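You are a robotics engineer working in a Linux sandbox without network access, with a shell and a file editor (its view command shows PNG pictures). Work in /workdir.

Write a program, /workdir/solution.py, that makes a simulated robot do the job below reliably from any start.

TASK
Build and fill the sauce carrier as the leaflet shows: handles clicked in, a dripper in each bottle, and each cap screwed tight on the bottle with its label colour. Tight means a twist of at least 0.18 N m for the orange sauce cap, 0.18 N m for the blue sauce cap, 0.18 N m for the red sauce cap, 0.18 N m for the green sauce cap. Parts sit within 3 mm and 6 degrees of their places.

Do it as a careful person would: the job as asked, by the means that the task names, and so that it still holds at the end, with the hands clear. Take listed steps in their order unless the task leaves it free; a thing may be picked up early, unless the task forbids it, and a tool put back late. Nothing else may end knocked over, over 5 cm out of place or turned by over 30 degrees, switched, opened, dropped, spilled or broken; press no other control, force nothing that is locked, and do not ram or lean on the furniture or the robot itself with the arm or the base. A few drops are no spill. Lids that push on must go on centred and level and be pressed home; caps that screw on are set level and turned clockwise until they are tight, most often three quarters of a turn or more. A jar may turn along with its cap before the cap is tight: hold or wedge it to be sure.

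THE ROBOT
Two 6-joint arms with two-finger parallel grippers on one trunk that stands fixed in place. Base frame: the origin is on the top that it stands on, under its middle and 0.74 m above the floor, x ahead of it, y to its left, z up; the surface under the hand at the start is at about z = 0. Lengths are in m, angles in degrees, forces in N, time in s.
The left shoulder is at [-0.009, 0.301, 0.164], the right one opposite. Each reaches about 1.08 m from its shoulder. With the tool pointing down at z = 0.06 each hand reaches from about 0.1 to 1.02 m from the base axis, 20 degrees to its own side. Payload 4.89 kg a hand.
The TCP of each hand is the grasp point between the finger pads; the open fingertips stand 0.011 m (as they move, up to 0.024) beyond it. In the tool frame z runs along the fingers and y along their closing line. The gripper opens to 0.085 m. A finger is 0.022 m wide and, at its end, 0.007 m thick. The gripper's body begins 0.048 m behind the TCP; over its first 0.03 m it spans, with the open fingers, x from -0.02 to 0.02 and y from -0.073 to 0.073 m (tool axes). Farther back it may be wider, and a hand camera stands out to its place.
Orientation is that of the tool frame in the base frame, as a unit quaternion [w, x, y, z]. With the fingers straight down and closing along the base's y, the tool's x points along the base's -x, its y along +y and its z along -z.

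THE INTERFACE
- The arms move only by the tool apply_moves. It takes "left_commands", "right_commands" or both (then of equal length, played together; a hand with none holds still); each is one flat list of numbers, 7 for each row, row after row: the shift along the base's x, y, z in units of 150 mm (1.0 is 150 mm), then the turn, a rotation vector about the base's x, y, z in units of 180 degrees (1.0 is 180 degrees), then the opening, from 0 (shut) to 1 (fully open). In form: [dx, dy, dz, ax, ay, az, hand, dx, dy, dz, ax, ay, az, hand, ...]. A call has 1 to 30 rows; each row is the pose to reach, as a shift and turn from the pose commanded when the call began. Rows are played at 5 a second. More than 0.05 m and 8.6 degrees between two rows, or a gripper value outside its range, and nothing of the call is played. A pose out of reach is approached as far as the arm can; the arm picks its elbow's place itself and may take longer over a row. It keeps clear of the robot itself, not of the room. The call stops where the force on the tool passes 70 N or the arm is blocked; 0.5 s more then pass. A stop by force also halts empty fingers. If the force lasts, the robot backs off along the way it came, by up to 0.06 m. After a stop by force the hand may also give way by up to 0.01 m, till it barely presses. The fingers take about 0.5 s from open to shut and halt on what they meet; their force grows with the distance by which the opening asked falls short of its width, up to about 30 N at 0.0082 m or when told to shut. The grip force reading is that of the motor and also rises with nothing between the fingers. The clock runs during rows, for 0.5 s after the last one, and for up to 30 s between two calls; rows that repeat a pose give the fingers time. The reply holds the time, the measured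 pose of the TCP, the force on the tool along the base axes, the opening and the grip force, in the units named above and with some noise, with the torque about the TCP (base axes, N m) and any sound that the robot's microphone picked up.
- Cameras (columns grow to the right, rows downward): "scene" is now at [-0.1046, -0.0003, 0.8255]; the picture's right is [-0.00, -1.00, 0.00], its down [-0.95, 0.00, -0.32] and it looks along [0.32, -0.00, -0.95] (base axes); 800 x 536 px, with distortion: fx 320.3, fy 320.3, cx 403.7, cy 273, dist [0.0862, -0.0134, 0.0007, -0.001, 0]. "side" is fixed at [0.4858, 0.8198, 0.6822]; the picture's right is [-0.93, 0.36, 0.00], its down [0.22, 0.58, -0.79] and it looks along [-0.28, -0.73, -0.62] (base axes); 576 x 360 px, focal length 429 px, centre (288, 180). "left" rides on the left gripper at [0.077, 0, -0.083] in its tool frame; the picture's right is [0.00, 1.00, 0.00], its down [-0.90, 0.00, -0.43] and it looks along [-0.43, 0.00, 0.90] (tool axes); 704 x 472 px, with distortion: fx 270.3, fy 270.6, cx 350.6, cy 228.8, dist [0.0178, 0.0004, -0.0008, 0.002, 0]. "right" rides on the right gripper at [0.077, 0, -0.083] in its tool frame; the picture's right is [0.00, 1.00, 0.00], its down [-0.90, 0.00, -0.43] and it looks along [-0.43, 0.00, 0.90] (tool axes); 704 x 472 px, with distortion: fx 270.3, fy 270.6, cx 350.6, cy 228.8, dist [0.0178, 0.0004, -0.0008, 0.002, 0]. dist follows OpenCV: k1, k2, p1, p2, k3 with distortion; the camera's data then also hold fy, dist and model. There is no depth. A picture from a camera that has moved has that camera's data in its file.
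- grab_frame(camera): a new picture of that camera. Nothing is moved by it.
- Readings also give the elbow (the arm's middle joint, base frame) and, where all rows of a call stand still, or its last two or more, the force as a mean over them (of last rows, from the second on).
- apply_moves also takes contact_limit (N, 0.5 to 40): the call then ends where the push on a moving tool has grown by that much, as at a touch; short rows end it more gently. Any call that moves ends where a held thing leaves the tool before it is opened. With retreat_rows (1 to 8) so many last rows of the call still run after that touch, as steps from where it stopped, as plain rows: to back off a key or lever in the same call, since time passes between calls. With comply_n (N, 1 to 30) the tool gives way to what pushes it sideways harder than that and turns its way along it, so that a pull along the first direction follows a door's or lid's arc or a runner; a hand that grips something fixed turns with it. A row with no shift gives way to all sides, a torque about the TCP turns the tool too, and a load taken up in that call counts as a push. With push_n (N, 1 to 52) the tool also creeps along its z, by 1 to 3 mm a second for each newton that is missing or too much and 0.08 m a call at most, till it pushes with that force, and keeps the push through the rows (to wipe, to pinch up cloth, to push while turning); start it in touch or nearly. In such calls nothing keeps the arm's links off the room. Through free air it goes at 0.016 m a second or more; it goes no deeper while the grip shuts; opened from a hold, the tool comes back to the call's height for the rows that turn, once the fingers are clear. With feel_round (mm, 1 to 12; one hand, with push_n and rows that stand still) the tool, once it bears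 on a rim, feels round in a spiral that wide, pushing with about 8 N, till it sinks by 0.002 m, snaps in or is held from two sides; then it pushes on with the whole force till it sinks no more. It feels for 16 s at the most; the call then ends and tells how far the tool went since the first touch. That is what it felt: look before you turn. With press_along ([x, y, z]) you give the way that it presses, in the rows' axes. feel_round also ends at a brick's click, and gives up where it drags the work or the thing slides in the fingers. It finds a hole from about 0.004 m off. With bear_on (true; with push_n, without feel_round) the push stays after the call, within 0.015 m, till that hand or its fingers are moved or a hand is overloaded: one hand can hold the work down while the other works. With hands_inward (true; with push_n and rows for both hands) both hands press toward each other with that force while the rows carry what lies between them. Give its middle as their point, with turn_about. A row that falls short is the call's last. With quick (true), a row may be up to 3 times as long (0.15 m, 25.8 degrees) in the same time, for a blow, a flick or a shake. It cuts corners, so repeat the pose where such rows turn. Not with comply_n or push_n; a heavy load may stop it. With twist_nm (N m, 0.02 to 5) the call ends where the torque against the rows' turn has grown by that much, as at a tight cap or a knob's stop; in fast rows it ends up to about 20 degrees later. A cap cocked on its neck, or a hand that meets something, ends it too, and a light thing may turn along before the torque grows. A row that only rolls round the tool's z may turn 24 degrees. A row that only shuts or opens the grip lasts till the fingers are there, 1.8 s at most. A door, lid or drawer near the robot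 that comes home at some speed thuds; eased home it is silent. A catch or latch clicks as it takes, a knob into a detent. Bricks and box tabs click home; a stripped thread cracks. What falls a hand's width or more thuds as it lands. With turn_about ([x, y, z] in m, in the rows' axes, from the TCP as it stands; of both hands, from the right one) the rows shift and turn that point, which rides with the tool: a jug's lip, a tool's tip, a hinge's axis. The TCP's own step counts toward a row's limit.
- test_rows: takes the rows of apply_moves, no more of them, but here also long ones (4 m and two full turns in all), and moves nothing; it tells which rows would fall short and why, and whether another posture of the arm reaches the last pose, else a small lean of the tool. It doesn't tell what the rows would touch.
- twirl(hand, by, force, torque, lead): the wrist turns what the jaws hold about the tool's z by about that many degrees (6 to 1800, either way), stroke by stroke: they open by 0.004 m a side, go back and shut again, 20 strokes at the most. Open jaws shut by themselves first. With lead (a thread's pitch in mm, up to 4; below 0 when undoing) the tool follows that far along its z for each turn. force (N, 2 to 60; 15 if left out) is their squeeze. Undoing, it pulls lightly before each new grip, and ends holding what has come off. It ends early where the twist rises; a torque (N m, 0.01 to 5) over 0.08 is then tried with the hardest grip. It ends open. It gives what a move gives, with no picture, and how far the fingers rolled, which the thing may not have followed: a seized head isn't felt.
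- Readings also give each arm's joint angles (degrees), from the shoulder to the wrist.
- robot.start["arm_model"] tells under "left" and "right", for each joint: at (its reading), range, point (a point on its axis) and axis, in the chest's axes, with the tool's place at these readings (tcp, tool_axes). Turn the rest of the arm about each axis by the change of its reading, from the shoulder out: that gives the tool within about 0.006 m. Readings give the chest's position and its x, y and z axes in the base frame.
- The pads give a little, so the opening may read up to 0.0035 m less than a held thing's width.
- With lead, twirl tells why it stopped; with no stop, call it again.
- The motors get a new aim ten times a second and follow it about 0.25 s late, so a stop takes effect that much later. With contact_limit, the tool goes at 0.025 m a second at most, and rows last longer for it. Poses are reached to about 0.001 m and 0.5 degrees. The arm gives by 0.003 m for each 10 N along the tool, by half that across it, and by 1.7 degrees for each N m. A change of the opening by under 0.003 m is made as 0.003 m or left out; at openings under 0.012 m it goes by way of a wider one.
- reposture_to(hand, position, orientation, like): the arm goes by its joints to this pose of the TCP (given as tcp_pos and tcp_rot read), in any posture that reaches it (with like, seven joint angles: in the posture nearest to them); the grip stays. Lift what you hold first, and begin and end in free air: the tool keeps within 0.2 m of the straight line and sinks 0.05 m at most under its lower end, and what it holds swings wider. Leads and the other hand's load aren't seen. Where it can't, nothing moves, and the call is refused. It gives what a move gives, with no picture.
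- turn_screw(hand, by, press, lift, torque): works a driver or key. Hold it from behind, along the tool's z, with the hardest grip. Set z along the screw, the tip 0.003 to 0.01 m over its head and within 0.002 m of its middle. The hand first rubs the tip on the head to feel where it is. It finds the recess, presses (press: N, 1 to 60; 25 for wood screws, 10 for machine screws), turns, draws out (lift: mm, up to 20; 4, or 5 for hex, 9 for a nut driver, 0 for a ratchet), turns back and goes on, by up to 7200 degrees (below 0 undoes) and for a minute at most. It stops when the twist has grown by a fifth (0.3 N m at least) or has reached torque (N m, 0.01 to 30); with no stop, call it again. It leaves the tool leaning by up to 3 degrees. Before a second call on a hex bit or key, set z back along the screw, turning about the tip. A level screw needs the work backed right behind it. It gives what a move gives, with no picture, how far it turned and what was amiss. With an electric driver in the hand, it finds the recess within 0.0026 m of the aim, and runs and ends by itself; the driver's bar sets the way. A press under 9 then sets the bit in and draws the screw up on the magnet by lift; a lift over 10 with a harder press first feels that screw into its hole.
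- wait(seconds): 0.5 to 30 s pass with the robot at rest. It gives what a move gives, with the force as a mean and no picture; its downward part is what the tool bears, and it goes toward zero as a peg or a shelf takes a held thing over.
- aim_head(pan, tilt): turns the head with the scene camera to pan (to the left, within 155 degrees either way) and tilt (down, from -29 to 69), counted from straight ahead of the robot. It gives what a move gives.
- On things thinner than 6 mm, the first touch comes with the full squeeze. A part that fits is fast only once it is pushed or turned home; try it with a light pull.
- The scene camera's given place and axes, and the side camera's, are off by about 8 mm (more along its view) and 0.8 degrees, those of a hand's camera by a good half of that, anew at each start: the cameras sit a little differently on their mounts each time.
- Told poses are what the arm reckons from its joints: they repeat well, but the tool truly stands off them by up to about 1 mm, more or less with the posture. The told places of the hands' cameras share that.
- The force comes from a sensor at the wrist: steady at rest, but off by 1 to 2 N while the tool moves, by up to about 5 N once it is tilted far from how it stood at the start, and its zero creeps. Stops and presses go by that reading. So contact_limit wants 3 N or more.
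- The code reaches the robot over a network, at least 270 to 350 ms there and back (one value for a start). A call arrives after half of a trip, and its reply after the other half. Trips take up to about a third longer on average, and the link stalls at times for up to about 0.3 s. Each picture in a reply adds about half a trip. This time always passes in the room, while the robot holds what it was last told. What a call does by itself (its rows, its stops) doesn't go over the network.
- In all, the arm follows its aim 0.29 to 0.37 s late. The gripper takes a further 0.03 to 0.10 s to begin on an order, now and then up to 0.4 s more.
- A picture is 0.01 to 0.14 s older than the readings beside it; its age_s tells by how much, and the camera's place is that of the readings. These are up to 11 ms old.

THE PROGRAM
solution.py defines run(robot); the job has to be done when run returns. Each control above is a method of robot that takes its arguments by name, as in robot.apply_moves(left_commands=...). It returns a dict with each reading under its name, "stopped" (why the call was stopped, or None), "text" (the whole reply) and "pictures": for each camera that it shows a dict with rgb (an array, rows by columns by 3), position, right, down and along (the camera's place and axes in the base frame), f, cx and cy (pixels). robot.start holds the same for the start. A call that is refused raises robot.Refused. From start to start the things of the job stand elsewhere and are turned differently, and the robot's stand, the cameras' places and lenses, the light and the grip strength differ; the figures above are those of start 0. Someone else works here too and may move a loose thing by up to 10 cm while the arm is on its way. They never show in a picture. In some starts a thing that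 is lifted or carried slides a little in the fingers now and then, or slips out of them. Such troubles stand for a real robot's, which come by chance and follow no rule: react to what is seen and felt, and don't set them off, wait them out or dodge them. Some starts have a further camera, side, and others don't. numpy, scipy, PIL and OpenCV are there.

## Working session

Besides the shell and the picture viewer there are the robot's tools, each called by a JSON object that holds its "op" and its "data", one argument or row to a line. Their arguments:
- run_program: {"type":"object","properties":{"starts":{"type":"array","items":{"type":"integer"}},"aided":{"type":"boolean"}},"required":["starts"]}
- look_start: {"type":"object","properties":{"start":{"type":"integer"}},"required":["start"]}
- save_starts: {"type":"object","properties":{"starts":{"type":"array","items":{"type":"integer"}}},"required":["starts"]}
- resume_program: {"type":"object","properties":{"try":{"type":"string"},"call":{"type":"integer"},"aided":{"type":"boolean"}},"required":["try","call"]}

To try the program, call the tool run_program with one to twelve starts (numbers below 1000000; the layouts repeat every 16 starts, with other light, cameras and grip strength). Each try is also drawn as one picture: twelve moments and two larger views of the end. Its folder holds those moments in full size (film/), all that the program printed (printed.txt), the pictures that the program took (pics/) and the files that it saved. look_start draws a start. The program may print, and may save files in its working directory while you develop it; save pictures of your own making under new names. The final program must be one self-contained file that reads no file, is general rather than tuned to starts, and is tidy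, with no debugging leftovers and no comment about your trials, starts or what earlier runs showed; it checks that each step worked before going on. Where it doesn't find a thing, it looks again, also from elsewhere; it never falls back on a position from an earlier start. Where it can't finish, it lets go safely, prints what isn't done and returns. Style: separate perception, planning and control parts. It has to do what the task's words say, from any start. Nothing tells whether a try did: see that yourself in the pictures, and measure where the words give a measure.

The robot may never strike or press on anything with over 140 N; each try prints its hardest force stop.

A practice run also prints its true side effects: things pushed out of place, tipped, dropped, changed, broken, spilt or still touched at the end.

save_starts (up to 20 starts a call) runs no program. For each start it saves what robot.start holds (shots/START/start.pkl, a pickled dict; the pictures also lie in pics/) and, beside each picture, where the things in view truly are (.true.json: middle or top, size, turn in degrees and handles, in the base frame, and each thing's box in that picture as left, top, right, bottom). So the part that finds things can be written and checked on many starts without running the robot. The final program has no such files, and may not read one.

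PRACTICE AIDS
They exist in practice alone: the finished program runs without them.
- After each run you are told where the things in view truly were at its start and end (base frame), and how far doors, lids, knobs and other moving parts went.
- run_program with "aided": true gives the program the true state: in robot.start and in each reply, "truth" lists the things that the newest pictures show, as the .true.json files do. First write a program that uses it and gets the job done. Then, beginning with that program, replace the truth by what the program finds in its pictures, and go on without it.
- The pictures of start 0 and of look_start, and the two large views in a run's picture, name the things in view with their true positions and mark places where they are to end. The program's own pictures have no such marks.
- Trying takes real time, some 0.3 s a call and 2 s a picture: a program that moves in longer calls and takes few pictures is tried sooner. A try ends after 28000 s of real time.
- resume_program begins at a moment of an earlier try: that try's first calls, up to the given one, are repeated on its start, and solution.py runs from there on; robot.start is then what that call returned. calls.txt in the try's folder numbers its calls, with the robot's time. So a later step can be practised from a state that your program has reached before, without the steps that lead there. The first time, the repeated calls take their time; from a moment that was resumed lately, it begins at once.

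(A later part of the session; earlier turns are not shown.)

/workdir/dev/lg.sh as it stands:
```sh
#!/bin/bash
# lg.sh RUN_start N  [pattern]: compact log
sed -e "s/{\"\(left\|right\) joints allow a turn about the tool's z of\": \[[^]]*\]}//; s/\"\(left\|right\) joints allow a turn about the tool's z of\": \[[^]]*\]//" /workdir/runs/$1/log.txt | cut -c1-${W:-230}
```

```bash
cd /workdir; cat src/g_plans.py
```

```text
# ======================================================================================
# Planning: the steps, and which hand does them how
# ======================================================================================

STAND_OFF = 0.07
LIFT = 0.06
HOVER = 0.022
FINGER_PLAY = 0.014
CAP_GRIP = 0.006


@dataclass(frozen=True)
class Seat:
    """Where the leaflet puts a part in the base's frame (mm, degrees).

    The part slides in by `depth`. Once it is within `slack` of its place, it is past all edges.
    """
    kind: Kind
    place: tuple
    depth: float
    slack: float
    yaw: float = 0.0
    sauce: str = ""

    def __str__(self):
        return f"{self.sauce} {self.kind.name}".strip()

    def pose_on(self, base_pose):
        return base_pose @ standing(np.array(self.place) * MM, self.yaw * DEG)

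    def takes(self, thing):
        return thing.kind is self.kind and thing.state == LOOSE and thing.sauce in ("", self.sauce)


CELLS = tuple(zip(SAUCES, (-85.5, -28.5, 28.5, 85.5)))
LEAFLET_STEPS = ([Seat(SLAT, (0, y, 12), 60, 12) for y in (-30.65, 30.65)],
                 [Seat(DIVIDER, (x, 0, 12), 55, 14, yaw=90) for x in (0, -57, 57)],
                 [Seat(BOTTLE, (x, 0, 12), 60, 14, sauce=sauce) for sauce, x in CELLS],
                 [Seat(DRIPPER, (x, 0, 145), 9, 3, sauce=sauce) for sauce, x in CELLS],
                 [Seat(CAP, (x, 0, 146), 21, 5, sauce=sauce) for sauce, x in CELLS],
                 [Seat(HANDLE, (x, 0, 53), 19, 8) for x in (-128.4, 128.4)])
SEATS = [seat for step in LEAFLET_STEPS for seat in step]


@lru_cache(maxsize=None)
def grips_of(kind):
    """The pinch of each grip, and the tool's poses in the part's frame by grip and spin."""
    pinches, grips = [], []
    for pinch in kind.pinches:
        across = np.arctan2(-pinch.closing[0], pinch.closing[1])
        for lean in sorted({sign * lean for lean in pinch.leans for sign in (1, -1)}):
            grip = (standing(np.array(pinch.point) * MM, across) @ TOOL_DOWN @ turn(Y * lean * DEG)
                    @ shift(Z * (pinch.bite * MM - fingertip(pinch.width * MM))))
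            pinches.append(pinch)
            grips.append(turn(np.outer(kind.spins, Z * DEG)) @ grip)
    return pinches, np.array(grips)


@dataclass
class Transfer:
    """One hand takes a part by `grip` and sets it down at `goal @ spin`."""
    side: str
    pinch: Pinch
    grip: np.ndarray
    goal: np.ndarray
    spin: np.ndarray
    cost: float


class Planner:
    """Chooses hands, grips, viewpoints and ways. `posture_of(side)` tells where an arm is now."""

    def __init__(self, scene, linkages, posture_of):
        self.scene, self.linkages, self.posture_of = scene, linkages, posture_of

    def room(self, side, other_parked=True):
        """The room for one arm, with the other arm parked or where it is now."""
        other = OTHER[side]
        posture = (self.parking(other) if other_parked else self.posture_of(other))[None]
        hand = apply(self.linkages[other].poses(posture)[0], HAND_CAPSULES[:, :6].reshape(-1, 3))
        slim_pole = CAMERA_POLE - np.r_[np.zeros(6), Room.robot_berth / 2]
        capsules = np.r_[slim_pole, self.linkages[other].capsules(posture)[0],
                         np.c_[hand.reshape(-1, 6), HAND_CAPSULES[:, 6]]]
        room = Room(self.linkages[side], self.obstacles(), capsules)
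        for leaflet in self.scene.all_of(LEAFLET):
            room.strip, room.wall = leaflet.middle[1] + np.array([-0.8, 0.8]), leaflet.corners[:, 0].max() + 0.03
        return room

    def obstacles(self, *without):
        return [thing for thing in self.scene.things if thing.state != HELD and thing not in without]

    def from_shoulders(self, points):
        return np.min([length(points[..., :2] - linkage.shoulder[:2]) for linkage in self.linkages.values()], axis=0)

    def in_order(self, seats, base):
        """The seats, with those last whose parts would stand in the way of a shoulder's housing."""
        return sorted(seats, key=lambda seat: self.from_shoulders(seat.pose_on(base.pose)[:3, 3])
                      < Linkage.HOUSING_SWEEP + 0.035)

    def free_headings(self, side):
        return Room(self.linkages[side], self.obstacles(), CAMERA_POLE).free_headings(self.posture_of(side))

    def parking(self, side):
        """The posture in which an arm is least in the other's way."""
        heading = np.clip(self.linkages[side].outward * 150 * DEG, *self.free_headings(side))
        return np.array([heading, 0.36, CRUISE, 0, 0, 0])

    def station_costs(self, side, poses, lines):
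        """The cost of working at each tool pose, and the postures there; infinite where it can't.

        Each of the `lines` is (things, opening, function): the function gives poses that the
        tool must be able to pass too.
        """
        linkage, (low, high) = self.linkages[side], self.free_headings(side)
        postures, gaps = linkage.postures(poses), np.full(len(poses), 0.012)
        room = self.room(side)
        for room.things, opening, passes in lines:
            for share in 0, 1, 0.3, 0.6:
                alive = gaps > MM
                if alive.any():
                    passed = linkage.postures(passes(poses[alive], share))
                    same_turn = np.abs(passed - postures[alive]).max(axis=1) < 1
                    usable = same_turn & (low <= passed[:, 0]) & (passed[:, 0] <= high)
                    gaps[alive] = np.minimum(gaps[alive], room.clearance(passed, opening)) * usable
        tilts = np.arccos(np.clip(-poses[:, 2, 2], -1, 1))
        return np.where(gaps > MM, 1.5 * tilts + 30 * (0.012 - gaps), np.inf), postures

    def holds(self, side, kind, pose, rise, things, fitting):
        """The costs and postures, by grip and spin, of holding a part at this pose."""
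        pinches, grips = grips_of(kind)
        costs, postures = np.full(grips.shape[:2], np.inf), np.zeros(grips.shape[:2] + (6,))
        for pinch in kind.pinches[:1] if fitting else kind.pinches:
            chosen = np.array([[other is pinch] for other in pinches]) & (np.abs((pose @ grips)[..., 2, 1]) < 0.1)
            if chosen.any():
                costs[chosen], postures[chosen] = self.station_costs(side, pose @ grips[chosen], [
                    (things + [Thing(kind, pose)], pinch.width * MM + FINGER_PLAY,
                     lambda poses, share: backed_off(poses, share * STAND_OFF)),
                    (things, pinch.width * MM, lambda poses, share: raised(poses, share * rise))])
        return costs, postures

    def _best_transfer(self, kind, picks, places, goal):
        pinches, grips = grips_of(kind)
        options = []
        for side in picks.keys() & places.keys():
            (pick_costs, starts), (place_costs, ends) = picks[side], places[side]
            travel = (length((starts - self.posture_of(side)) * TRAVEL_WEIGHTS)[:, :, None]
                      + length((starts[:, :, None] - ends[:, None]) * TRAVEL_WEIGHTS))
            costs = pick_costs[:, :, None] + 1.2 * place_costs[:, None] + 0.12 * travel
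            grip, first, last = np.unravel_index(np.argmin(costs), costs.shape)
            options.append(Transfer(side, pinches[grip], grips[grip, first], goal,
                                    grips[grip, last] @ inverse(grips[grip, first]), costs.min()))
        return min((option for option in options if option.cost < np.inf), key=lambda o: o.cost, default=None)

    def _able_hands(self, kind, pose, rise, things, fitting=False):
        holds = {side: self.holds(side, kind, pose, rise, things, fitting) for side in SIDES}
        return {side: hold for side, hold in holds.items() if hold[0].min() < np.inf}

    def transfer(self, thing, goal, rise):
        """How to bring a part to its goal, or to a spot from where that can be done; else None."""
        kind, things = thing.kind, self.obstacles(thing)
        picks = self._able_hands(kind, thing.pose, LIFT, things)
        places = self._able_hands(kind, goal, rise, things, fitting=True) if picks else {}
        direct = self._best_transfer(kind, picks, places, goal)
        if direct or not places or not kind.is_round:
            return direct
        for steps in range(1, len(kind.rests) + 1):
            for spot in self.free_spots(thing, (thing.middle + goal[:3, 3]) / 2, kind.resting_poses[steps - 1]):
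                first_leg = self._relay(kind, picks, places, things, spot, kind.resting_poses[:steps])
                if first_leg:
                    return first_leg
        return None

    def _relay(self, kind, picks, places, things, spot, rests):
        """The first move of a way on which the part is set down on the spot in these rests, last first."""
        for yaw in np.arange(1 if rests[0][2, 2] > 0.99 else 8) * 45 * DEG:
            pose = standing(spot, yaw) @ rests[0]
            stops = self._able_hands(kind, pose, LIFT, things)
            if self._best_transfer(kind, stops, places, None):
                first_leg = (self._relay(kind, picks, stops, things, spot, rests[1:]) if len(rests) > 1
                             else self._best_transfer(kind, picks, stops, pose))
                if first_leg:
                    return first_leg
        return None

    def free_spots(self, thing, near, rest):
        """Spots on the bare table or a tray with room for a part in this rest, the nearest first."""
        sides = [linkage.shoulder[1] for linkage in self.linkages.values()]
        spots = grid(np.arange(0.05, 0.46, 0.05), np.arange(min(sides), max(sides), 0.05), [0])
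        spots[:, 2] = self.scene.floor_at(spots)
        girth = length(apply(rest, thing.kind.shape.corners)[:, :2]).max() + 0.012
        probes = spots[:, None] + np.vstack([circle(24) * girth * share for share in np.linspace(0, 1, 8)]) + 5 * MM * Z
        free = capsule_gaps(np.c_[spots, spots[:, 2] + girth][:, None], CAMERA_POLE) > BERTH
        if thing.kind is BOTTLE:
            free &= self.from_shoulders(spots) > Linkage.HOUSING_SWEEP + 0.035
        for other in self.obstacles(thing):
            free &= other.distance(probes).min(axis=1) > 4 * MM
        spots = spots[free]
        return spots[np.argsort(length(spots - near))[:30]]

    def turning(self, top):
        """The hand and the range of postures for turning a cap with its top at this point, or None."""
        options = []
        for side, linkage in self.linkages.items():
            postures = np.repeat(linkage.postures((shift(top + CAP_GRIP * Z) @ TOOL_DOWN)[None]), 35, axis=0)
            postures[:, 5] = np.linspace(165, -165, 35) * DEG
            costs, _ = self.station_costs(side, linkage.poses(postures), [
                (self.obstacles(), CAP_WIDTH + FINGER_PLAY, lambda poses, share: backed_off(poses, share * STAND_OFF))])
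            for able, run in itertools.groupby(zip(costs < np.inf, postures), key=lambda pair: pair[0]):
                run = np.array([posture for _, posture in run])
                if able and len(run) > 9:
                    travel = length((run[0] - self.posture_of(side)) * TRAVEL_WEIGHTS)
                    options.append((travel - 0.1 * len(run), side, run))
        return min(options, key=lambda option: option[0])[1:] if options else None

    def pressing(self, part):
        """The hand and tool pose for pressing on a part's top with shut fingers, or None."""
        top = part.pose @ shift(part.kind.shape.bounds.high * Z)
        poses = np.array([top @ turn(Z * spin) @ TOOL_DOWN @ turn(Y * lean) @ shift(-fingertip(0) * Z)
                          for spin, lean in grid((0, 90, 180, 270), (0, 12, -12)) * DEG])
        lines = [(self.obstacles(part), 0, lambda poses, share: backed_off(poses, share * STAND_OFF))]
        options = [(cost + 0.12 * length((posture - self.posture_of(side)) * TRAVEL_WEIGHTS), side, pose)
                   for side in SIDES for cost, posture, pose in zip(*self.station_costs(side, poses, lines), poses)]
        cost, side, pose = min(options, key=lambda option: option[0])
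        return (side, pose) if cost < np.inf else None

    def can_finish_on(self, base_pose):
        """Whether the caps and handles, which need the most room, can be fitted with the base about here."""
        return all(self._with_filled_base(shift(error) @ base_pose).can_finish() for error in circle(3) * 5 * MM)

    def _with_filled_base(self, base_pose):
        """A planner for the time when the bottles stand in the base, and both arms face it."""
        scene = Scene()
        scene.things = [thing for thing in self.scene.sure_of(LEAFLET, HANDLE, *TRAYS) if thing.state == LOOSE]
        scene.things += [Thing(BASE, base_pose)]
        scene.things += [Thing(seat.kind, seat.pose_on(base_pose)) for seat in SEATS if seat.kind in (BOTTLE, CAP)]
        return Planner(scene, self.linkages, lambda side: self.linkages[side].postures((base_pose @ TOOL_DOWN)[None])[0])

    def can_finish(self):
        seats, base = LEAFLET_STEPS[-1], self.scene.all_of(BASE)[0]
        return (all(self.turning(cap.top) for cap in self.scene.all_of(CAP))
                and all(self.transfer(handle, seat.pose_on(base.pose), seat.depth * MM + HOVER)
                        for handle in self.scene.all_of(HANDLE) for seat in seats))

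    def base_shift(self, base):
        """The smallest slide of the base that brings all its seats within reach, or None."""
        things = [thing for thing in self.obstacles(base) if thing.state == LOOSE]
        offsets = np.vstack([0 * Z] + [circle(12) * radius * MM for radius in (15, 30, 46, 70, 95)])
        steps = np.array([np.r_[offset, angle * DEG * Z] for offset in offsets for angle in range(-56, 57, 14)])
        picks = self._able_hands(BASE, base.pose, 0, self.obstacles(base))
        sizes = (length(steps[:, :3]) / 0.05) ** 4 + (steps[:, 5] / (30 * DEG)) ** 4
        for step in steps[np.argsort(sizes)] if picks else ():
            way = np.array([nudged(base.pose, step * share) for share in (1, 0.7, 0.4)])
            swept = apply(way, BASE.shape.points[::5])
            if all(thing.distance(swept).min() > 6 * MM for thing in things) and self.can_finish_on(way[0]):
                slide = self._best_transfer(BASE, picks, self._able_hands(BASE, way[0], 0, things), way[0])
                if slide and slide.spin[0, 0] > 0:
                    return slide
        return None

    def viewpoints(self, target, nearest, earlier_eyes):
        """The (side, posture) pairs for a look at the target, the best first."""
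        poses = np.array([standing(target, yaw) @ turn(Y * tilt) @ backed_off(TOOL_DOWN, distance) for
                          yaw, tilt, distance in grid(np.arange(12) * 30 * DEG, np.arange(-2, 3) * 18 * DEG,
                                                      nearest + np.array([0, 0.08, 0.15]))])
        poses = poses[poses[:, 2, 3] > 0.92 * nearest]
        eyes = (poses @ NOMINAL_MOUNT)[:, :3, 3]
        spots = target + np.r_[0.02 * circle(3), 0.09 * circle(5)]
        rays = np.linspace(eyes[:, None], spots, 12)[2:-1].transpose(1, 2, 0, 3)
        rays = np.concatenate([rays, 0 * rays[..., :1]], axis=-1)
        novelty = sum(np.exp(-(length(eyes - eye) / 0.09) ** 2) for eye in earlier_eyes)
        options = []
        for side in SIDES:
            room = self.room(side)
            costs, postures = self.station_costs(side, poses, [(room.things, FULLY_OPEN, lambda poses, _: poses)])
            own = self.linkages[side].capsules(postures)[:, :Linkage.ELBOW]
            hidden = np.mean([np.min([capsule_gaps(ray, own), capsule_gaps(ray, room.capsules),
                                      room.gaps_to_things(ray)], axis=0) < 0.005
                              for ray in rays.swapaxes(0, 1)], axis=0)
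            costs = (0.3 * costs + 2 * hidden + novelty + 3 * length(eyes - target)
                     + 0.4 * length((postures - self.posture_of(side)) * TRAVEL_WEIGHTS))
            options += [(cost, side, posture) for cost, posture in zip(costs, postures) if cost < np.inf]
        return [option[1:] for option in sorted(options, key=lambda option: option[0])]

    def next_target(self, kinds, looks):
        """The spot where missing things most likely are, given the (view, target) looks so far."""
        spots = grid(np.arange(-0.15, 0.5, 0.04), np.arange(-0.6, 1.1, 0.04), [0.02])
        known = self.scene.all_of(*FIXTURES)
        anchors = [thing.middle for thing in known] or [np.array([0.3, 0.2, 0])]
        odds = np.exp(-cdist(spots, anchors).min(axis=1) / 0.3)
        sweep = 0.25
        if set(kinds) & set(FIXTURES):
            sweep = 0.14
            odds *= np.exp(-((spots[:, 0] - 0.38) / 0.2) ** 2)
            for thing in self.scene.sure_of(*FIXTURES):
                odds *= np.clip(thing.distance(spots) / 0.12, 0.02, 1)
        for middle, radius in (haunt for kind in kinds for haunt in self.scene.haunts(kind)):
            odds += 20 * np.exp(-(length(spots - middle) / (radius + 0.05)) ** 2)
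        for view, target in looks:
            apart = length(spots - target)
            odds *= 1 - 0.9 * view.shows(spots) * np.exp(-(apart / sweep) ** 4)
            odds *= 1 - 0.6 * np.exp(-(apart / 0.08) ** 2)
        return spots[np.argmax(odds)]
```

```bash
cd /workdir; W=200 dev/lg.sh 020_start18 | grep -v "route\|update cpu[0-9.]* $" | awk '($1>=335 && $1<=365)' | head -70
```

```text
335 678   mv l n20 {'contact_limit': 5} p[310.  555.2 211.8] w21.6 F[ 0.   1.6 -2.8] T[-0.21 -0.02  0.09] {'stopped': 'stopped in row 5 (left hand): touch li', 'stopped in row 5 (left hand)': "touch l
335 678   lower_load -> 0.0550 cpu0.0
336 680   mv l n2  p[310.2 555.7 214.7] w21.6 F[ 0.2  1.1 -3.3] T[-0.17 -0.01  0.06] 
336 680 lower_load left [307.4 558.9  12. ] 0.0580
337 681   mv l n2 {'contact_limit': 5} p[311.5 554.1 214.7] w21.6 F[-0.2  1.2 -3.8] T[-0.17 -0.03  0.05] 
338 682   mv l n1  p[312.1 555.1 215. ] w21.6 F[-0.2  1.  -3.6] T[-0.14 -0.03  0.05] 
339 684   mv l n1  p[312.1 555.1 215. ] w21.6 F[-0.4  1.4 -3.3] T[-0.22 -0.07  0.05] 
340 685   mv l n1  p[311.6 554.2 214.2] w21.6 F[-0.3  1.6 -3.3] T[-0.21 -0.09  0.06] 
341 686   mv l n1  p[310.5 555.  215.4] w21.6 F[-0.1  1.  -3.4] T[-0.14 -0.06  0.04] 
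342 687   mv l n1  p[312.2 554.9 214.7] w21.6 F[ 0.1  1.  -3.8] T[-0.12  0.    0.05] 
343 689   mv l n20 {'contact_limit': 5} p[312.1 555.2 212.2] w21.6 F[ 0.1  1.  -2.3] T[-0.18 -0.05  0.06] {'stopped': 'stopped in row 5 (left hand): touch li', 'stopped in row 5 (left hand)': "touch l
343 689   lower_load -> 0.0554 cpu0.0
344 690   mv l n2  p[312.  555.  214.3] w21.6 F[-0.2  1.2 -3.5] T[-0.17 -0.05  0.04] 
344 690 lower_load left [309.1 558.9  12. ] 0.0584
345 692   mv l n2 {'contact_limit': 5} p[312.6 554.6 215.6] w21.6 F[ 0.1  0.9 -3.8] T[-0.11 -0.01  0.02] 
346 693   mv l n1  p[313.8 554.4 215. ] w21.6 F[-0.4  0.9 -3.2] T[-0.14 -0.1   0.02] 
347 694   mv l n1  p[313.7 554.5 215.3] w21.6 F[-0.4  1.  -3.5] T[-0.13 -0.07  0.03] 
348 695   mv l n1  p[313.2 555.3 215.2] w21.6 F[ 0.   1.3 -3.2] T[-0.18 -0.05  0.06] 
349 696   mv l n1  p[312.2 554.7 215.8] w21.6 F[-0.4  1.  -3.6] T[-0.15 -0.07  0.02] 
350 698   mv l n1  p[313.6 554.5 214.9] w21.6 F[-0.2  1.  -3.2] T[-0.16 -0.07  0.03] 
351 700   mv l n20 {'contact_limit': 5} p[313.8 554.3 212. ] w21.6 F[-0.4  0.9 -2.2] T[-0.16 -0.01  0.07] {'stopped': 'stopped in row 5 (left hand): touch li', 'stopped in row 5 (left hand)': "touch l
351 700   lower_load -> 0.0552 cpu0.0
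352 701   mv l n2  p[313.6 554.4 214.7] w21.6 F[-0.6  0.9 -3.8] T[-0.11 -0.1   0.01] 
352 701 lower_load left [310.3 560.1  12. ] 0.0582
353 702   mv l n2 {'contact_limit': 5} p[315.  555.7 214.8] w21.6 F[-0.5  0.6 -3.8] T[-0.11 -0.05  0.03] 
354 704   mv l n1  p[313.9 556.2 215.5] w21.6 F[-0.5  0.2 -2.9] T[-0.14  0.06  0.08] 
355 705   mv l n1  p[314.3 555.5 214.9] w21.6 F[-0.8  0.8 -3. ] T[-0.19  0.04  0.09] 
356 706   mv l n1  p[314.6 556.  215.3] w21.6 F[-0.8  0.5 -3.2] T[-0.15  0.04  0.07] 
357 708   mv l n20 {'contact_limit': 5} p[314.2 556.4 212.2] w21.6 F[-0.9  0.9 -3. ] T[-0.2  -0.01  0.08] {'stopped': 'stopped in row 4 (left hand): touch li', 'stopped in row 4 (left hand)': "touch l
357 708   lower_load -> 0.0554 cpu0.0
358 709   mv l n2  p[313.9 556.3 214.8] w21.6 F[-1.   0.7 -3.6] T[-0.16  0.04  0.08] 
359 711   mv l n3  p[314.  555.8 238.6] w21.6 F[-0.2  1.1 -3.6] T[-0.15 -0.03  0.02] 
359 711 PRINT Setback: the red bottle does not go down into its place.
359 711 recover 
359 711 set_down left [79.  79.3 23. ] None
360 711   inhand bottle [0. 0. 0. 0. 0. 0.] sup0.20 true-est[-18.4  18.7   2.2] yaw36.0 tilt27
361 714   mv l n2  p[314.3 556.1 269.9] w21.6 F[-0.2  1.2 -3.8] T[-0.14 -0.03  0.05] 
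362 718   mv l n13  p[336.  308.9 222.3] w21.6 F[-0.1  0.8 -3.2] T[-0.05 -0.1   0.07] 
363 722   mv l n13  p[224.6  80.8 252.5] w21.6 F[-0.6  1.6 -3.3] T[-0.09  0.    0.21] 
364 724   mv l n5  p[223.7  80.6  88.4] w0.0 F[ 0.6  0.3 -0.7] T[0.01 0.08 0.04] {'stopped': 'stopped in row 5 (left hand): the held thing left the tool; the commanded pose is now the measured one', '
364 724 PRINT Setback: the bottle slipped out of the fingers.
364 724 recover 
364 724 find base bottle
364 724 go_to_see [0.17 0.08 0.02] 0.2400 []
365 726   mv l n3  p[223.7  80.5 150.9] w0.0 F[ 0.   0.9 -1.4] T[-0.02  0.18  0.08] 
```

```bash
cd /workdir; W=170 dev/lg.sh 020_start18 | grep -v "route\|update cpu[0-9.]* $\|  mv \|lower_load" | awk '($1>=190 && $1<=420)' | grep -n "" | sed -n 1,60p | cut -d: -f2-
```

```text
197 424   closeup True <blue bottle [309.4 618.5  12. ] y74.3 up1.00 fitted> moved[0.52 0.58 0.  ] sup0.85 true-est[ 0.6 -0.5  0. ] yaw-16.0 tilt0 cpu0.1
197 424 find base bottle
197 424 pick_up <red bottle [ 52.  200.9  23. ] y-100.5 up0.00 loose> T(left w46.4 lean90 c0.63)
197 424 stand_before left <red bottle [ 52.  200.9  23. ] y-100.5 up0.00 loose> [-7.7  0.  66. ] 0.0604
200 460   closeup True <red bottle [ 52.5 199.9  23. ] y-100.8 up0.00 loose> moved[-0.   -0.01 -0.  ] sup0.60 true-est[-0.2 -0.2 -0. ] yaw169.0 tilt90 cpu0.1
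208 475 set_down left [79.  80.1 23. ]
209 475   inhand bottle [0. 0. 0. 0. 0. 0.] sup0.43 true-est[ 0.6  0.4 -1.1] yaw170.0 tilt90
212 483   inhand bottle [0. 0. 0. 0. 0. 0.] sup0.54 true-est[ 0.4 -0.7 -0.6] yaw-90.0 tilt90
219 499 find base bottle
219 499 pick_up <red bottle [79.  80.1 23. ] y0.0 up0.00 loose> T(left w22.4 lean30 c3.09)
219 499 stand_before left <red bottle [79.  80.1 23. ] y0.0 up0.00 loose> [ -5.6   0.  144.6] 0.0364
222 504   closeup True <red bottle [79.  79.3 23. ] y0.5 up0.00 loose> moved[-0.02 -0.82  0.5 ] sup0.53 true-est[ 0.   0.1 -0. ] yaw-90.0 tilt90 cpu0.1
226 514 insert left red bottle(28.5, 0, 12) [0. 0. 0.]
227 514   inhand bottle [0. 0. 0. 0. 0. 0.] sup0.17 true-est[  7.2  -0.4 -28.1] yaw-94.0 tilt59
232 528   inhand bottle [0. 0. 0. 0. 0. 0.] sup0.21 true-est[-20.4  21.3   4. ] yaw37.0 tilt32
232 528   closeup True < base [308.6 590.    0. ] y-90.7 up1.00 loose> moved[0.07 0.6  0.02] sup0.72 true-est[ 0.4  0.  -0. ] yaw-91.0 tilt0 cpu0.9
261 571   inhand bottle [0. 0. 0. 0. 0. 0.] sup0.21 true-est[-19.1  20.    2.8] yaw37.0 tilt29
261 571   closeup True < base [308.4 589.6   0. ] y-90.7 up1.00 loose> moved[-0.13 -0.38  0.02] sup0.74 true-est[ 0.6  0.4 -0. ] yaw-91.0 tilt0 cpu0.7
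300 628   inhand bottle [0. 0. 0. 0. 0. 0.] sup0.21 true-est[-18.6  19.7   2.9] yaw37.0 tilt28
300 628   closeup True < base [308.6 589.4   0. ] y-90.7 up1.00 loose> moved[ 0.19 -0.16 -0.04] sup0.72 true-est[ 0.4  0.6 -0. ] yaw-91.0 tilt0 cpu0.8
359 711 PRINT Setback: the red bottle does not go down into its place.
359 711 recover 
359 711 set_down left [79.  79.3 23. ] None
360 711   inhand bottle [0. 0. 0. 0. 0. 0.] sup0.20 true-est[-18.4  18.7   2.2] yaw36.0 tilt27
364 724 PRINT Setback: the bottle slipped out of the fingers.
364 724 recover 
364 724 find base bottle
364 724 go_to_see [0.17 0.08 0.02] 0.2400 []
367 731   update cpu0.9 ~<red bottle [179.7  79.8   0. ] y0.0 up1.00 loose> true-est[ 0.3 -0.8 -0. ] yaw-100.0 tilt0
367 731 pick_up <red bottle [179.7  79.8   0. ] y0.0 up1.00 loose> T(left w22.4 lean0 c0.59)
367 731 stand_before left <red bottle [179.7  79.8   0. ] y0.0 up1.00 loose> [  0.    0.  146.1] 0.0364
369 736   closeup True <red bottle [179.9  79.7   0. ] y0.0 up1.00 loose> moved[ 0. -0.  0.] sup0.80 true-est[ 0.1 -0.7 -0. ] yaw-100.0 tilt0 cpu0.1
376 750 insert left red bottle(28.5, 0, 12) [-0.  0. -0.]
377 750   inhand bottle [0. 0. 0. 0. 0. 0.] sup0.55 true-est[-0.4  0.  -0.4] yaw-100.0 tilt0
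381 760   inhand bottle [0. 0. 0. 0. 0. 0.] sup0.57 true-est[ 0.2 -0.3  0.3] yaw4.0 tilt1
381 760   closeup True < base [308.6 589.    0. ] y-90.8 up1.00 loose> moved[-0.01 -0.44 -0.11] sup0.67 true-est[ 0.4  1.  -0. ] yaw-91.0 tilt0 cpu1.0
388 779   closeup True <red bottle [306.9 559.3  12. ] y104.2 up1.00 fitted> moved[-1.28 -1.18  0.  ] sup0.84 true-est[1.1 0.7 0. ] yaw4.0 tilt0 cpu0.1
388 779 find base bottle
388 779 pick_up <green bottle [320.4 239.9   4. ] y0.0 up1.00 loose> T(left w22.4 lean0 c0.57)
388 779 stand_before left <green bottle [320.4 239.9   4. ] y0.0 up1.00 loose> [  0.    0.  146.1] 0.0364
390 784   closeup True <green bottle [339.7 261.5   4. ] y0.0 up1.00 loose> moved[-0.01 -0.01  0.  ] sup0.65 true-est[ 0.3 -0.5 -0. ] yaw-126.0 tilt0 cpu0.1
390 784 PRINT Setback: the bottle is not where it was.
390 784 recover 
390 784 find base bottle
390 784 pick_up <green bottle [339.7 261.5   4. ] y0.0 up1.00 loose> T(left w22.4 lean0 c0.49)
390 784 stand_before left <green bottle [339.7 261.5   4. ] y0.0 up1.00 loose> [  0.    0.  146.1] 0.0364
392 791   closeup True <green bottle [339.3 261.7   4. ] y0.0 up1.00 loose> moved[-0. -0.  0.] sup0.66 true-est[ 0.7 -0.7 -0. ] yaw-126.0 tilt0 cpu0.1
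397 802 insert left green bottle(85.5, 0, 12) [-0. -0.  0.]
398 802   inhand bottle [0. 0. 0. 0. 0. 0.] sup0.61 true-est[-0.4 -0.  -0.8] yaw-126.0 tilt0
401 810   inhand bottle [ 6.16  0.01  7.37 -0.    2.75 -0.  ] sup0.47 true-est[-0.4  2.6  4.1] yaw-71.0 tilt1
401 810   closeup True < base [308.8 590.2   0. ] y-90.7 up1.00 loose> moved[0.21 1.23 0.15] sup0.85 true-est[ 0.2 -0.2 -0. ] yaw-91.0 tilt0 cpu0.8
409 829   closeup True <green bottle [307.3 506.6  12. ] y59.3 up1.00 fitted> moved[-0.56  1.9   0.  ] sup0.75 true-est[ 0.7  0.4 -0. ] yaw-71.0 tilt0 cpu0.1
409 829 find base dripper
409 829 pick_up < dripper [250.9 390.3   4. ] y0.0 up1.00 loose> T(right w12.5 lean0 c0.84)
409 829 stand_before right < dripper [250.9 390.3   4. ] y0.0 up1.00 loose> [-0.  -0.  36.2] 0.0265
415 856   update cpu0.6 +< dripper [181.  389.4   4. ] y0.0 up1.00 loose>s0.47 true-est[0.  0.6 0. ] yaw-90.0 tilt0 +< dripper [391.  388.4   4. ] y0.0 up1.00 loose>s0.45
415 856   closeup True < dripper [250.6 389.3   4. ] y0.0 up1.00 loose> moved[-0.28 -1.03  0.  ] sup0.56 true-est[0.4 0.7 0. ] yaw-90.0 tilt0 cpu0.1
```

```bash
cd /workdir; W=190 dev/lg.sh 020_start18 | grep -v "  route ->\|update cpu[0-9.]* $\|lower_load" | awk '($1>=505 && $1<=545)' | cut -c1-190 | head -70
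```

```text
505 1019   mv l n1  p[193.4 386.5  32.2] w34.0 F[-0.2  0.1 -0.7] T[0.04 0.05 0.01] 
506 1020   mv l n1  p[194.1 385.6  32. ] w34.0 F[-0.2  0.6 -0.6] T[0.   0.05 0.04] 
507 1022   mv l n1  p[194.1 385.6  32. ] w34.0 F[ 0.   0.9 -0.7] T[-0.04  0.08  0.07] 
508 1023   mv l n2  p[194.1 385.6  31.9] w19.9 F[ 0.   0.7 -0.3] T[-0.03  0.05  0.06] 
509 1025   mv l n5  p[193.8 386.2  92.8] w19.9 F[-0.3  0.9 -1.2] T[-0.04  0.07  0.04] 
509 1025 set_down left [300.  380.1   4. ]
510 1025   inhand dripper [0. 0. 0. 0. 0. 0.] sup0.46 true-est[-0.7  0.5  0.2] yaw-90.0 tilt0
510 1025 route [0.25 0.24 0.13 0.55 0.29 2.71] [0.15 0.37 0.13 0.57 0.23 2.8 ] 0.0199 [[ 0.01 -0.    0.03] [-0.01  0.    0.02] [-0.   -0.01  0.03]
511 1029   mv l n4  p[312.4 376.4  91.1] w19.9 F[-1.   0.9 -0.8] T[-0.05 -0.05  0.05] 
512 1029   inhand dripper [0. 0. 0. 0. 0. 0.] sup0.51 true-est[-1.3  0.3 -0.1] yaw-90.0 tilt0
512 1029   update cpu0.1 ~<green cap [252.6 315.1   4. ] y0.0 up1.00 loose>
513 1033   mv l n7  p[311.9 377.   64.1] w19.9 F[ 0.   0.8 -0.2] T[-0.05  0.02  0.06] 
514 1034   mv l n4 {'contact_limit': 5} p[311.9 377.1  52.9] w19.9 F[-0.3  0.9 -0.7] T[-0.05  0.04  0.06] 
515 1036   mv l n1  p[312.8 376.3  52.8] w19.9 F[-0.4  0.9 -0.4] T[-0.07  0.02  0.05] 
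516 1037   mv l n1  p[311.7 377.3  52.7] w19.9 F[-0.1  0.6 -0.3] T[-0.03  0.04  0.05] 
517 1038   mv l n1  p[312.1 377.2  54. ] w19.9 F[-0.2  0.6 -0.9] T[0.   0.06 0.04] 
518 1042   mv l n20 {'contact_limit': 5} p[312.6 376.8  31.9] w19.9 F[0.3 0.8 0.6] T[-0.06  0.02  0.07] {'stopped': 'stopped in row 14 (left hand): touch l', 'stopped in row 14 (left hand)':
519 1043   mv l n2  p[312.6 376.8  31.9] w34.0 F[-0.1  0.9 -0.2] T[-0.06  0.02  0.07] 
520 1045   mv l n5  p[350.6 365.9  89. ] w34.0 F[-0.8  0.5 -1.2] T[ 0.01  0.02 -0.01] 
520 1045 find base dripper
520 1045 pick_up < dripper [300.  380.1   4. ] y-0.0 up1.00 loose> T(left w12.5 lean0 c0.68)
520 1045 stand_before left < dripper [300.  380.1   4. ] y-0.0 up1.00 loose> [ 0.  -0.  36.2] 0.0265
520 1045 route [0.1  0.41 0.12 0.58 0.21 2.84] [0.42 0.2  0.19 0.   0.   2.2 ] 0.0340 []
521 1049   mv l n7  p[299.8 380.4 110.2] w26.9 F[-0.2  0.  -0.3] T[ 0.03 -0.02  0.  ] 
522 1049   closeup True < dripper [298.8 380.8   4. ] y-0.0 up1.00 loose> moved[-1.2   0.67  0.  ] sup0.60 true-est[0.2 0.2 0. ] yaw-90.0 tilt0 cpu0.1
523 1051   mv l n3  p[299.2 380.9  82.4] w26.9 F[-0.4 -0.3  0.3] T[ 0.05 -0.05  0.02] 
524 1054   mv l n10 {'contact_limit': 6} p[299.1 380.8  42.1] w26.9 F[-0.3 -0.1  1. ] T[ 0.02 -0.04  0.02] 
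525 1056   mv l n1  p[299.2 380.8  42.2] w26.9 F[-0.1  0.   0. ] T[ 0.02 -0.01  0.01] 
526 1057   mv l n1  p[297.8 380.8  42.3] w26.9 F[ 0.  -0.2  0.1] T[0.04 0.   0.02] 
527 1058   mv l n1  p[299.1 380.6  42.2] w26.9 F[-0.3 -0.3  0.3] T[ 0.05 -0.04  0.02] 
528 1059   mv l n2  p[299.2 380.7  42.3] w16.0 F[-0.1 -0.2  0.2] T[ 0.03 -0.02  0.01] 
529 1061   mv l n5 {'contact_limit': 5} p[299.7 380.7  39.8] w16.4 F[-0.3  0.3  0.6] T[ 0.02 -0.08  0.01] {'stopped': 'stopped in row 5 (left hand): touch li', 'stopped in row 5 (left hand)'
530 1063   mv l n2  p[299.7 380.8  39.7] w16.4 F[-0.7  0.1  3.3] T[0.03 0.01 0.02] 
531 1064   mv l n2  p[299.5 380.7  40.2] w12.4 F[0.2 0.1 0.4] T[ 0.01 -0.03  0.01] {'stopped': 'stopped in row 2 (left hand): the force on the tool passed its limit at 70 N (the readings are
531 1064 PRINT Setback: the left arm stopped in row 2 (left hand): the force on the tool passed its limit at 70 N (the readings are from after the stop); the commanded pose is now the measur
531 1064 recover 
532 1066   mv l n2  p[299.4 380.7  40.2] w26.0 F[ 0.  -0.3 -0.1] T[ 0.09 -0.01  0.01] {'stops so far': '1, the hardest at 70 N'}
533 1068   mv l n5  p[299.6 380.7 110.2] w26.0 F[ 0.1  0.1 -0.3] T[0. 0. 0.] {'stops so far': '1, the hardest at 70 N'}
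533 1068 find base dripper
533 1068 pick_up < dripper [298.8 380.8   4. ] y-0.0 up1.00 loose> T(left w12.5 lean0 c0.65)
533 1068 stand_before left < dripper [298.8 380.8   4. ] y-0.0 up1.00 loose> [ 0.  -0.  36.2] 0.0265
533 1068 route [ 0.43  0.2   0.19  0.01 -0.    2.2 ] [0.42 0.2  0.19 0.   0.   2.19] 0.0265 []
534 1070   mv l n2  p[298.8 381.6 110.1] w26.0 F[ 0.2 -0.2 -0.4] T[0.05 0.03 0.  ] {'stops so far': '1, the hardest at 70 N'}
535 1070   closeup True < dripper [299.2 381.    4. ] y-0.0 up1.00 loose> moved[0.45 0.22 0.  ] sup0.59 true-est[-0.2  0.   0. ] yaw-91.0 tilt0 cpu0.1
536 1073   mv l n3  p[299.2 380.4  82.2] w26.0 F[0.2 0.1 0.1] T[0.   0.02 0.03] {'stops so far': '1, the hardest at 70 N'}
537 1076   mv l n10 {'contact_limit': 6} p[299.3 381.1  42.2] w26.0 F[ 0.3 -0.3  0.2] T[0.06 0.04 0.03] {'stops so far': '1, the hardest at 70 N'}
538 1077   mv l n2  p[299.3 381.1  42.2] w16.0 F[0.2 0.  0.4] T[0.02 0.03 0.02] {'stops so far': '1, the hardest at 70 N'}
539 1079   mv l n5 {'contact_limit': 5} p[299.8 381.   39.7] w16.4 F[0.1 0.1 1.4] T[ 0.04 -0.01  0.03] {'stopped': 'stopped in row 5 (left hand): touch li', 'stops so far': '1, the hardest a
540 1081   mv l n2  p[299.9 380.9  39.6] w16.4 F[-0.4  0.1  3. ] T[0.01 0.02 0.03] {'stops so far': '1, the hardest at 70 N'}
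541 1083   mv l n2  p[300.1 381.   40.1] w12.4 F[-1.1 -0.2  7.3] T[-0.01  0.07  0.01] {'stops so far': '1, the hardest at 70 N'}
542 1085   mv l n5  p[299.6 381.   98.5] w12.4 F[-0.5 -0.1 -0.4] T[ 0.03 -0.06  0.  ] {'stops so far': '1, the hardest at 70 N'}
542 1085 insert left blue dripper(-28.5, 0, 145) [0. 0. 0.]
543 1085   inhand dripper [0. 0. 0. 0. 0. 0.] sup0.61 true-est[ 0.9 -0.3 -0.3] yaw-91.0 tilt1
543 1085 route [ 0.42  0.2   0.18 -0.    0.    2.2 ] [1.1  0.29 0.29 0.   0.   2.29] 0.0124 [[ 0.   -0.    0.04] [-0.01  0.    0.01] [-0.01 -0.01  0.03]
544 1089   mv l n9  p[379.3 642.4 236.4] w12.4 F[-0.1 -0.9 -0.9] T[ 0.13 -0.03  0.01] {'stops so far': '1, the hardest at 70 N'}
545 1091   mv l n3  p[310.6 619.4 211.9] w12.4 F[0.2 0.  0.1] T[0.04 0.03 0.01] {'stops so far': '1, the hardest at 70 N'}
```

```bash
cd /workdir; W=230 dev/lg.sh 020_start18 | grep -v "route\|update cpu[0-9.]* $\|  mv \|lower_load\|stand_before\|inhand" | awk '($1>=415)' | cut -c1-200 | head -50; grep -ho "the hardest at [0-9]* N" runs/0{17,19,20}_start*/log.txt | sort | uniq -c
```

```text
415 856   update cpu0.6 +< dripper [181.  389.4   4. ] y0.0 up1.00 loose>s0.47 true-est[0.  0.6 0. ] yaw-90.0 tilt0 +< dripper [391.  388.4   4. ] y0.0 up1.00 loose>s0.45 true-est[-0.   0.6  0. ] yaw-
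415 856   closeup True < dripper [250.6 389.3   4. ] y0.0 up1.00 loose> moved[-0.28 -1.03  0.  ] sup0.56 true-est[0.4 0.7 0. ] yaw-90.0 tilt0 cpu0.1
426 876 set_down right [400.  380.1   4. ]
472 942 find base dripper
472 942 pick_up < dripper [321.2 389.3   4. ] y0.0 up1.00 loose> T(left w12.5 lean0 c0.81)
478 967   closeup True < dripper [320.7 389.4   4. ] y0.0 up1.00 loose> moved[ 0.01 -0.    0.  ] sup0.71 true-est[0.3 0.6 0. ] yaw-90.0 tilt0 cpu0.1
485 981 insert left orange dripper(-85.5, 0, 145) [ 0. -0.  0.]
489 986   closeup True <orange bottle [309.  676.5  12. ] y74.3 up1.00 fitted> moved[-0.84  0.79  0.  ] sup0.65 true-est[-0.   0.5  0. ] yaw-14.0 tilt0 cpu0.1
499 1002   closeup True < dripper [309.3 676.5 145. ] y44.3 up1.00 fitted> moved[ 0.33 -0.04  0.  ] sup0.66 true-est[-0.3  0.5  0. ] yaw-46.0 tilt0 cpu0.1
499 1002 find base dripper
499 1002 pick_up < dripper [181.4 389.6   4. ] y0.0 up1.00 loose> T(left w20.2 lean35 c2.72)
502 1011   update cpu2.0 ~<green cap [249.6 314.7   4. ] y0.0 up1.00 loose?>
502 1011   closeup True < dripper [182.  389.1   4. ] y0.0 up1.00 loose> moved[ 0.59 -0.5   0.  ] sup0.36 true-est[-1.   0.9  0. ] yaw-90.0 tilt0 cpu0.1
509 1025 set_down left [300.  380.1   4. ]
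512 1029   update cpu0.1 ~<green cap [252.6 315.1   4. ] y0.0 up1.00 loose>
520 1045 find base dripper
520 1045 pick_up < dripper [300.  380.1   4. ] y-0.0 up1.00 loose> T(left w12.5 lean0 c0.68)
522 1049   closeup True < dripper [298.8 380.8   4. ] y-0.0 up1.00 loose> moved[-1.2   0.67  0.  ] sup0.60 true-est[0.2 0.2 0. ] yaw-90.0 tilt0 cpu0.1
531 1064 PRINT Setback: the left arm stopped in row 2 (left hand): the force on the tool passed its limit at 70 N (the readings are from after the stop); the commanded pose is now the measured one.
531 1064 recover 
533 1068 find base dripper
533 1068 pick_up < dripper [298.8 380.8   4. ] y-0.0 up1.00 loose> T(left w12.5 lean0 c0.65)
535 1070   closeup True < dripper [299.2 381.    4. ] y-0.0 up1.00 loose> moved[0.45 0.22 0.  ] sup0.59 true-est[-0.2  0.   0. ] yaw-91.0 tilt0 cpu0.1
542 1085 insert left blue dripper(-28.5, 0, 145) [0. 0. 0.]
546 1091   closeup True <blue bottle [312.3 620.1  12. ] y74.3 up1.00 fitted> moved[2.63 0.83 0.  ] sup0.78 true-est[-0.3 -0.1  0. ] yaw-16.0 tilt0 cpu0.2
552 1101   closeup True < dripper [312.5 620.1 145. ] y44.3 up1.00 fitted> moved[ 0.14 -0.    0.  ] sup0.71 true-est[0.5 0.9 0. ] yaw-50.0 tilt0 cpu0.1
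552 1101 find base dripper
552 1101 PRINT Setback: no hand can bring the red dripper.
552 1101 recover 
552 1101 find base dripper
552 1101 PRINT Setback: no hand can bring the red dripper.
552 1101 recover 
552 1101 find base dripper
552 1101 PRINT Setback: no hand can bring the red dripper.
552 1101 recover 
552 1101 find base dripper
552 1101 PRINT Setback: no hand can bring the red dripper.
552 1101 recover 
552 1101 find base dripper
552 1101 PRINT Setback: no hand can bring the red dripper.
552 1101 recover 
552 1101 stand_clear 
553 1112 PRINT Not done: red dripper, green dripper, orange cap, blue cap, red cap, green cap, handle, handle.
     19 the hardest at 70 N
```

```bash
cd /workdir; W=230 dev/lg.sh 020_start36 | grep -v "route\|update cpu[0-9.]* $\|  mv \|stand_before" | awk '($1>=30 && $1<=320)' | grep -v "^[0-9]* [0-9]* lower_load\|^[0-9]* [0-9]* ease_ends" | cut -c1-170 | head -70
```

```text
34 91   update cpu0.8 +< dripper [ 300.7 -176.6    4. ] y0.0 up1.00 loose>s0.47 true-est[0.3 0.6 0. ] yaw-125.0 tilt0
34 91   closeup True < base [249.4   9.3   0. ] y150.6 up1.00 loose> moved[-0.01 -0.    0.  ] sup0.72 true-est[ 0.6 -0.3 -0. ] yaw151.0 tilt0 cpu0.2
34 91 pick_up < slat [345.8 300.    4. ] y90.1 up1.00 loose> T(right w6 lean0 c0.51)
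36 96   update cpu0.2 +< handle [203.6 359.7   4. ] y0.1 up1.00 loose>s0.73 true-est[2.4 0.3 0.1] yaw0.0 tilt0 +< divider [283.8 299.8   4. ] y90.1 up1.00 loose>s0.54 tru
36 96   closeup True < slat [347.1 300.    4. ] y89.6 up1.00 loose> moved[ 1.31  0.06 -0.51] sup0.63 true-est[ 0.9 -0.   0.5] yaw-90.0 tilt0 cpu1.0
43 110 insert right slat(0, -30.65, 12) [ 0. -0.  0.]
44 110   inhand slat [0. 0. 0. 0. 0. 0.] sup0.81 true-est[-0.4  0.2  0.1] yaw-90.0 tilt0
47 115   inhand slat [0. 0. 0. 0. 0. 0.] sup0.68 true-est[ 0.3 -0.7  0.4] yaw-30.0 tilt0
47 115   closeup True < base [250.5   9.7   0. ] y150.8 up1.00 loose> moved[1.05 0.39 0.22] sup0.79 true-est[-0.5 -0.7 -0. ] yaw151.0 tilt0 cpu0.2
59 134   ease_ends_in -> False cpu0.0
61 142   lower_load -> -0.0003 cpu0.1
64 145   closeup True < slat [264.6  36.7  12. ] y150.8 up1.00 fitted> moved[-0.79  0.21 -0.03] sup0.38 true-est[-0.6  0.3  0.5] yaw-29.0 tilt0 cpu0.4
64 145 find base slat
64 145 pick_up < slat [405.6 299.9   4. ] y89.9 up1.00 loose> T(right w6 lean0 c0.52)
66 149   closeup True < slat [405.1 299.2   4. ] y89.7 up1.00 loose> moved[-0.52 -0.73 -0.18] sup0.64 true-est[0.9 0.8 0.5] yaw-90.0 tilt0 cpu0.8
73 163 insert right slat(0, 30.65, 12) [ 0. -0.  0.]
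74 163   inhand slat [0. 0. 0. 0. 0. 0.] sup0.72 true-est[ 0.1  0.2 -0.4] yaw-90.0 tilt0
77 168   inhand slat [0. 0. 0. 0. 0. 0.] sup0.73 true-est[-0.3 -0.4 -0.4] yaw-29.0 tilt0
77 168   closeup True < base [249.9   9.6   0. ] y150.6 up1.00 loose> moved[-0.38 -0.02 -0.14] sup0.73 true-est[ 0.1 -0.6 -0. ] yaw151.0 tilt0 cpu0.4
81 176   ease_ends_in -> True cpu0.0
81 176   lower_load -> 0.0589 cpu0.0
89 187   ease_ends_in -> False cpu0.0
90 189   lower_load -> 0.0462 cpu0.0
114 220   ease_ends_in -> True cpu0.1
114 220   lower_load -> 0.0464 cpu0.1
121 230   ease_ends_in -> False cpu0.0
122 232   lower_load -> 0.0373 cpu0.0
127 239   ease_ends_in -> True cpu0.0
127 239   lower_load -> 0.0377 cpu0.0
130 242   inhand slat [10.73 -0.   -1.65  0.   16.34  0.  ] sup0.46 true-est[ 0.   0.3 -4.4] yaw-29.0 tilt13
130 242   closeup True < base [249.    9.5   0. ] y150.4 up1.00 loose> moved[-0.94 -0.09 -0.14] sup0.73 true-est[ 0.   0.5 -0. ] yaw151.0 tilt0 cpu0.4
145 265   ease_ends_in -> False cpu0.0
146 268   lower_load -> 0.0447 cpu0.1
165 293   ease_ends_in -> True cpu0.1
165 293   lower_load -> 0.0433 cpu0.1
188 324   ease_ends_in -> True cpu0.1
188 324   lower_load -> 0.0373 cpu0.1
196 336   ease_ends_in -> True cpu0.0
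196 336   lower_load -> 0.0366 cpu0.0
211 357   ease_ends_in -> True cpu0.0
211 357   lower_load -> 0.0356 cpu0.1
234 387   ease_ends_in -> True cpu0.1
234 387   lower_load -> 0.0367 cpu0.1
241 396   ease_ends_in -> True cpu0.0
241 396   lower_load -> 0.0359 cpu0.0
244 400   inhand slat [ 3.85  0.03 12.94  0.    0.    0.  ] sup0.47 true-est[ 3.5 -1.9  8.2] yaw-30.0 tilt15
244 400   closeup True < base [247.3   9.5   0. ] y150.4 up1.00 loose> moved[-1.67 -0.04  0.01] sup0.83 true-est[-0.3  0.5 -0. ] yaw150.0 tilt0 cpu0.4
251 413   ease_ends_in -> False cpu0.0
252 417   lower_load -> 0.0221 cpu0.0
260 428   ease_ends_in -> True cpu0.0
260 428   lower_load -> 0.0228 cpu0.0
268 439   ease_ends_in -> True cpu0.0
268 439   lower_load -> 0.0227 cpu0.0
273 446   ease_ends_in -> True cpu0.0
273 446   lower_load -> 0.0222 cpu0.0
277 451   ease_ends_in -> True cpu0.0
277 451   lower_load -> 0.0219 cpu0.0
291 471   ease_ends_in -> True cpu0.0
291 471   lower_load -> 0.0216 cpu0.0
299 481   ease_ends_in -> True cpu0.0
299 481   lower_load -> 0.0233 cpu0.0
305 490   ease_ends_in -> True cpu0.0
305 490   lower_load -> 0.0223 cpu0.0
316 504   ease_ends_in -> True cpu0.0
316 504   lower_load -> 0.0222 cpu0.0
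318 508 PRINT Setback: the slat does not go down into its place.
318 508 recover 
318 508 set_down right [405.1 299.2   4. ] < blue tray [285.  299.7   0. ] y-0.4 up1.00 loose>
319 508   inhand slat [-0.73 -0.01  7.97  0.   -3.28  0.  ] sup0.64 true-est[ 2.  -1.1 14.6] yaw-29.0 tilt15
```

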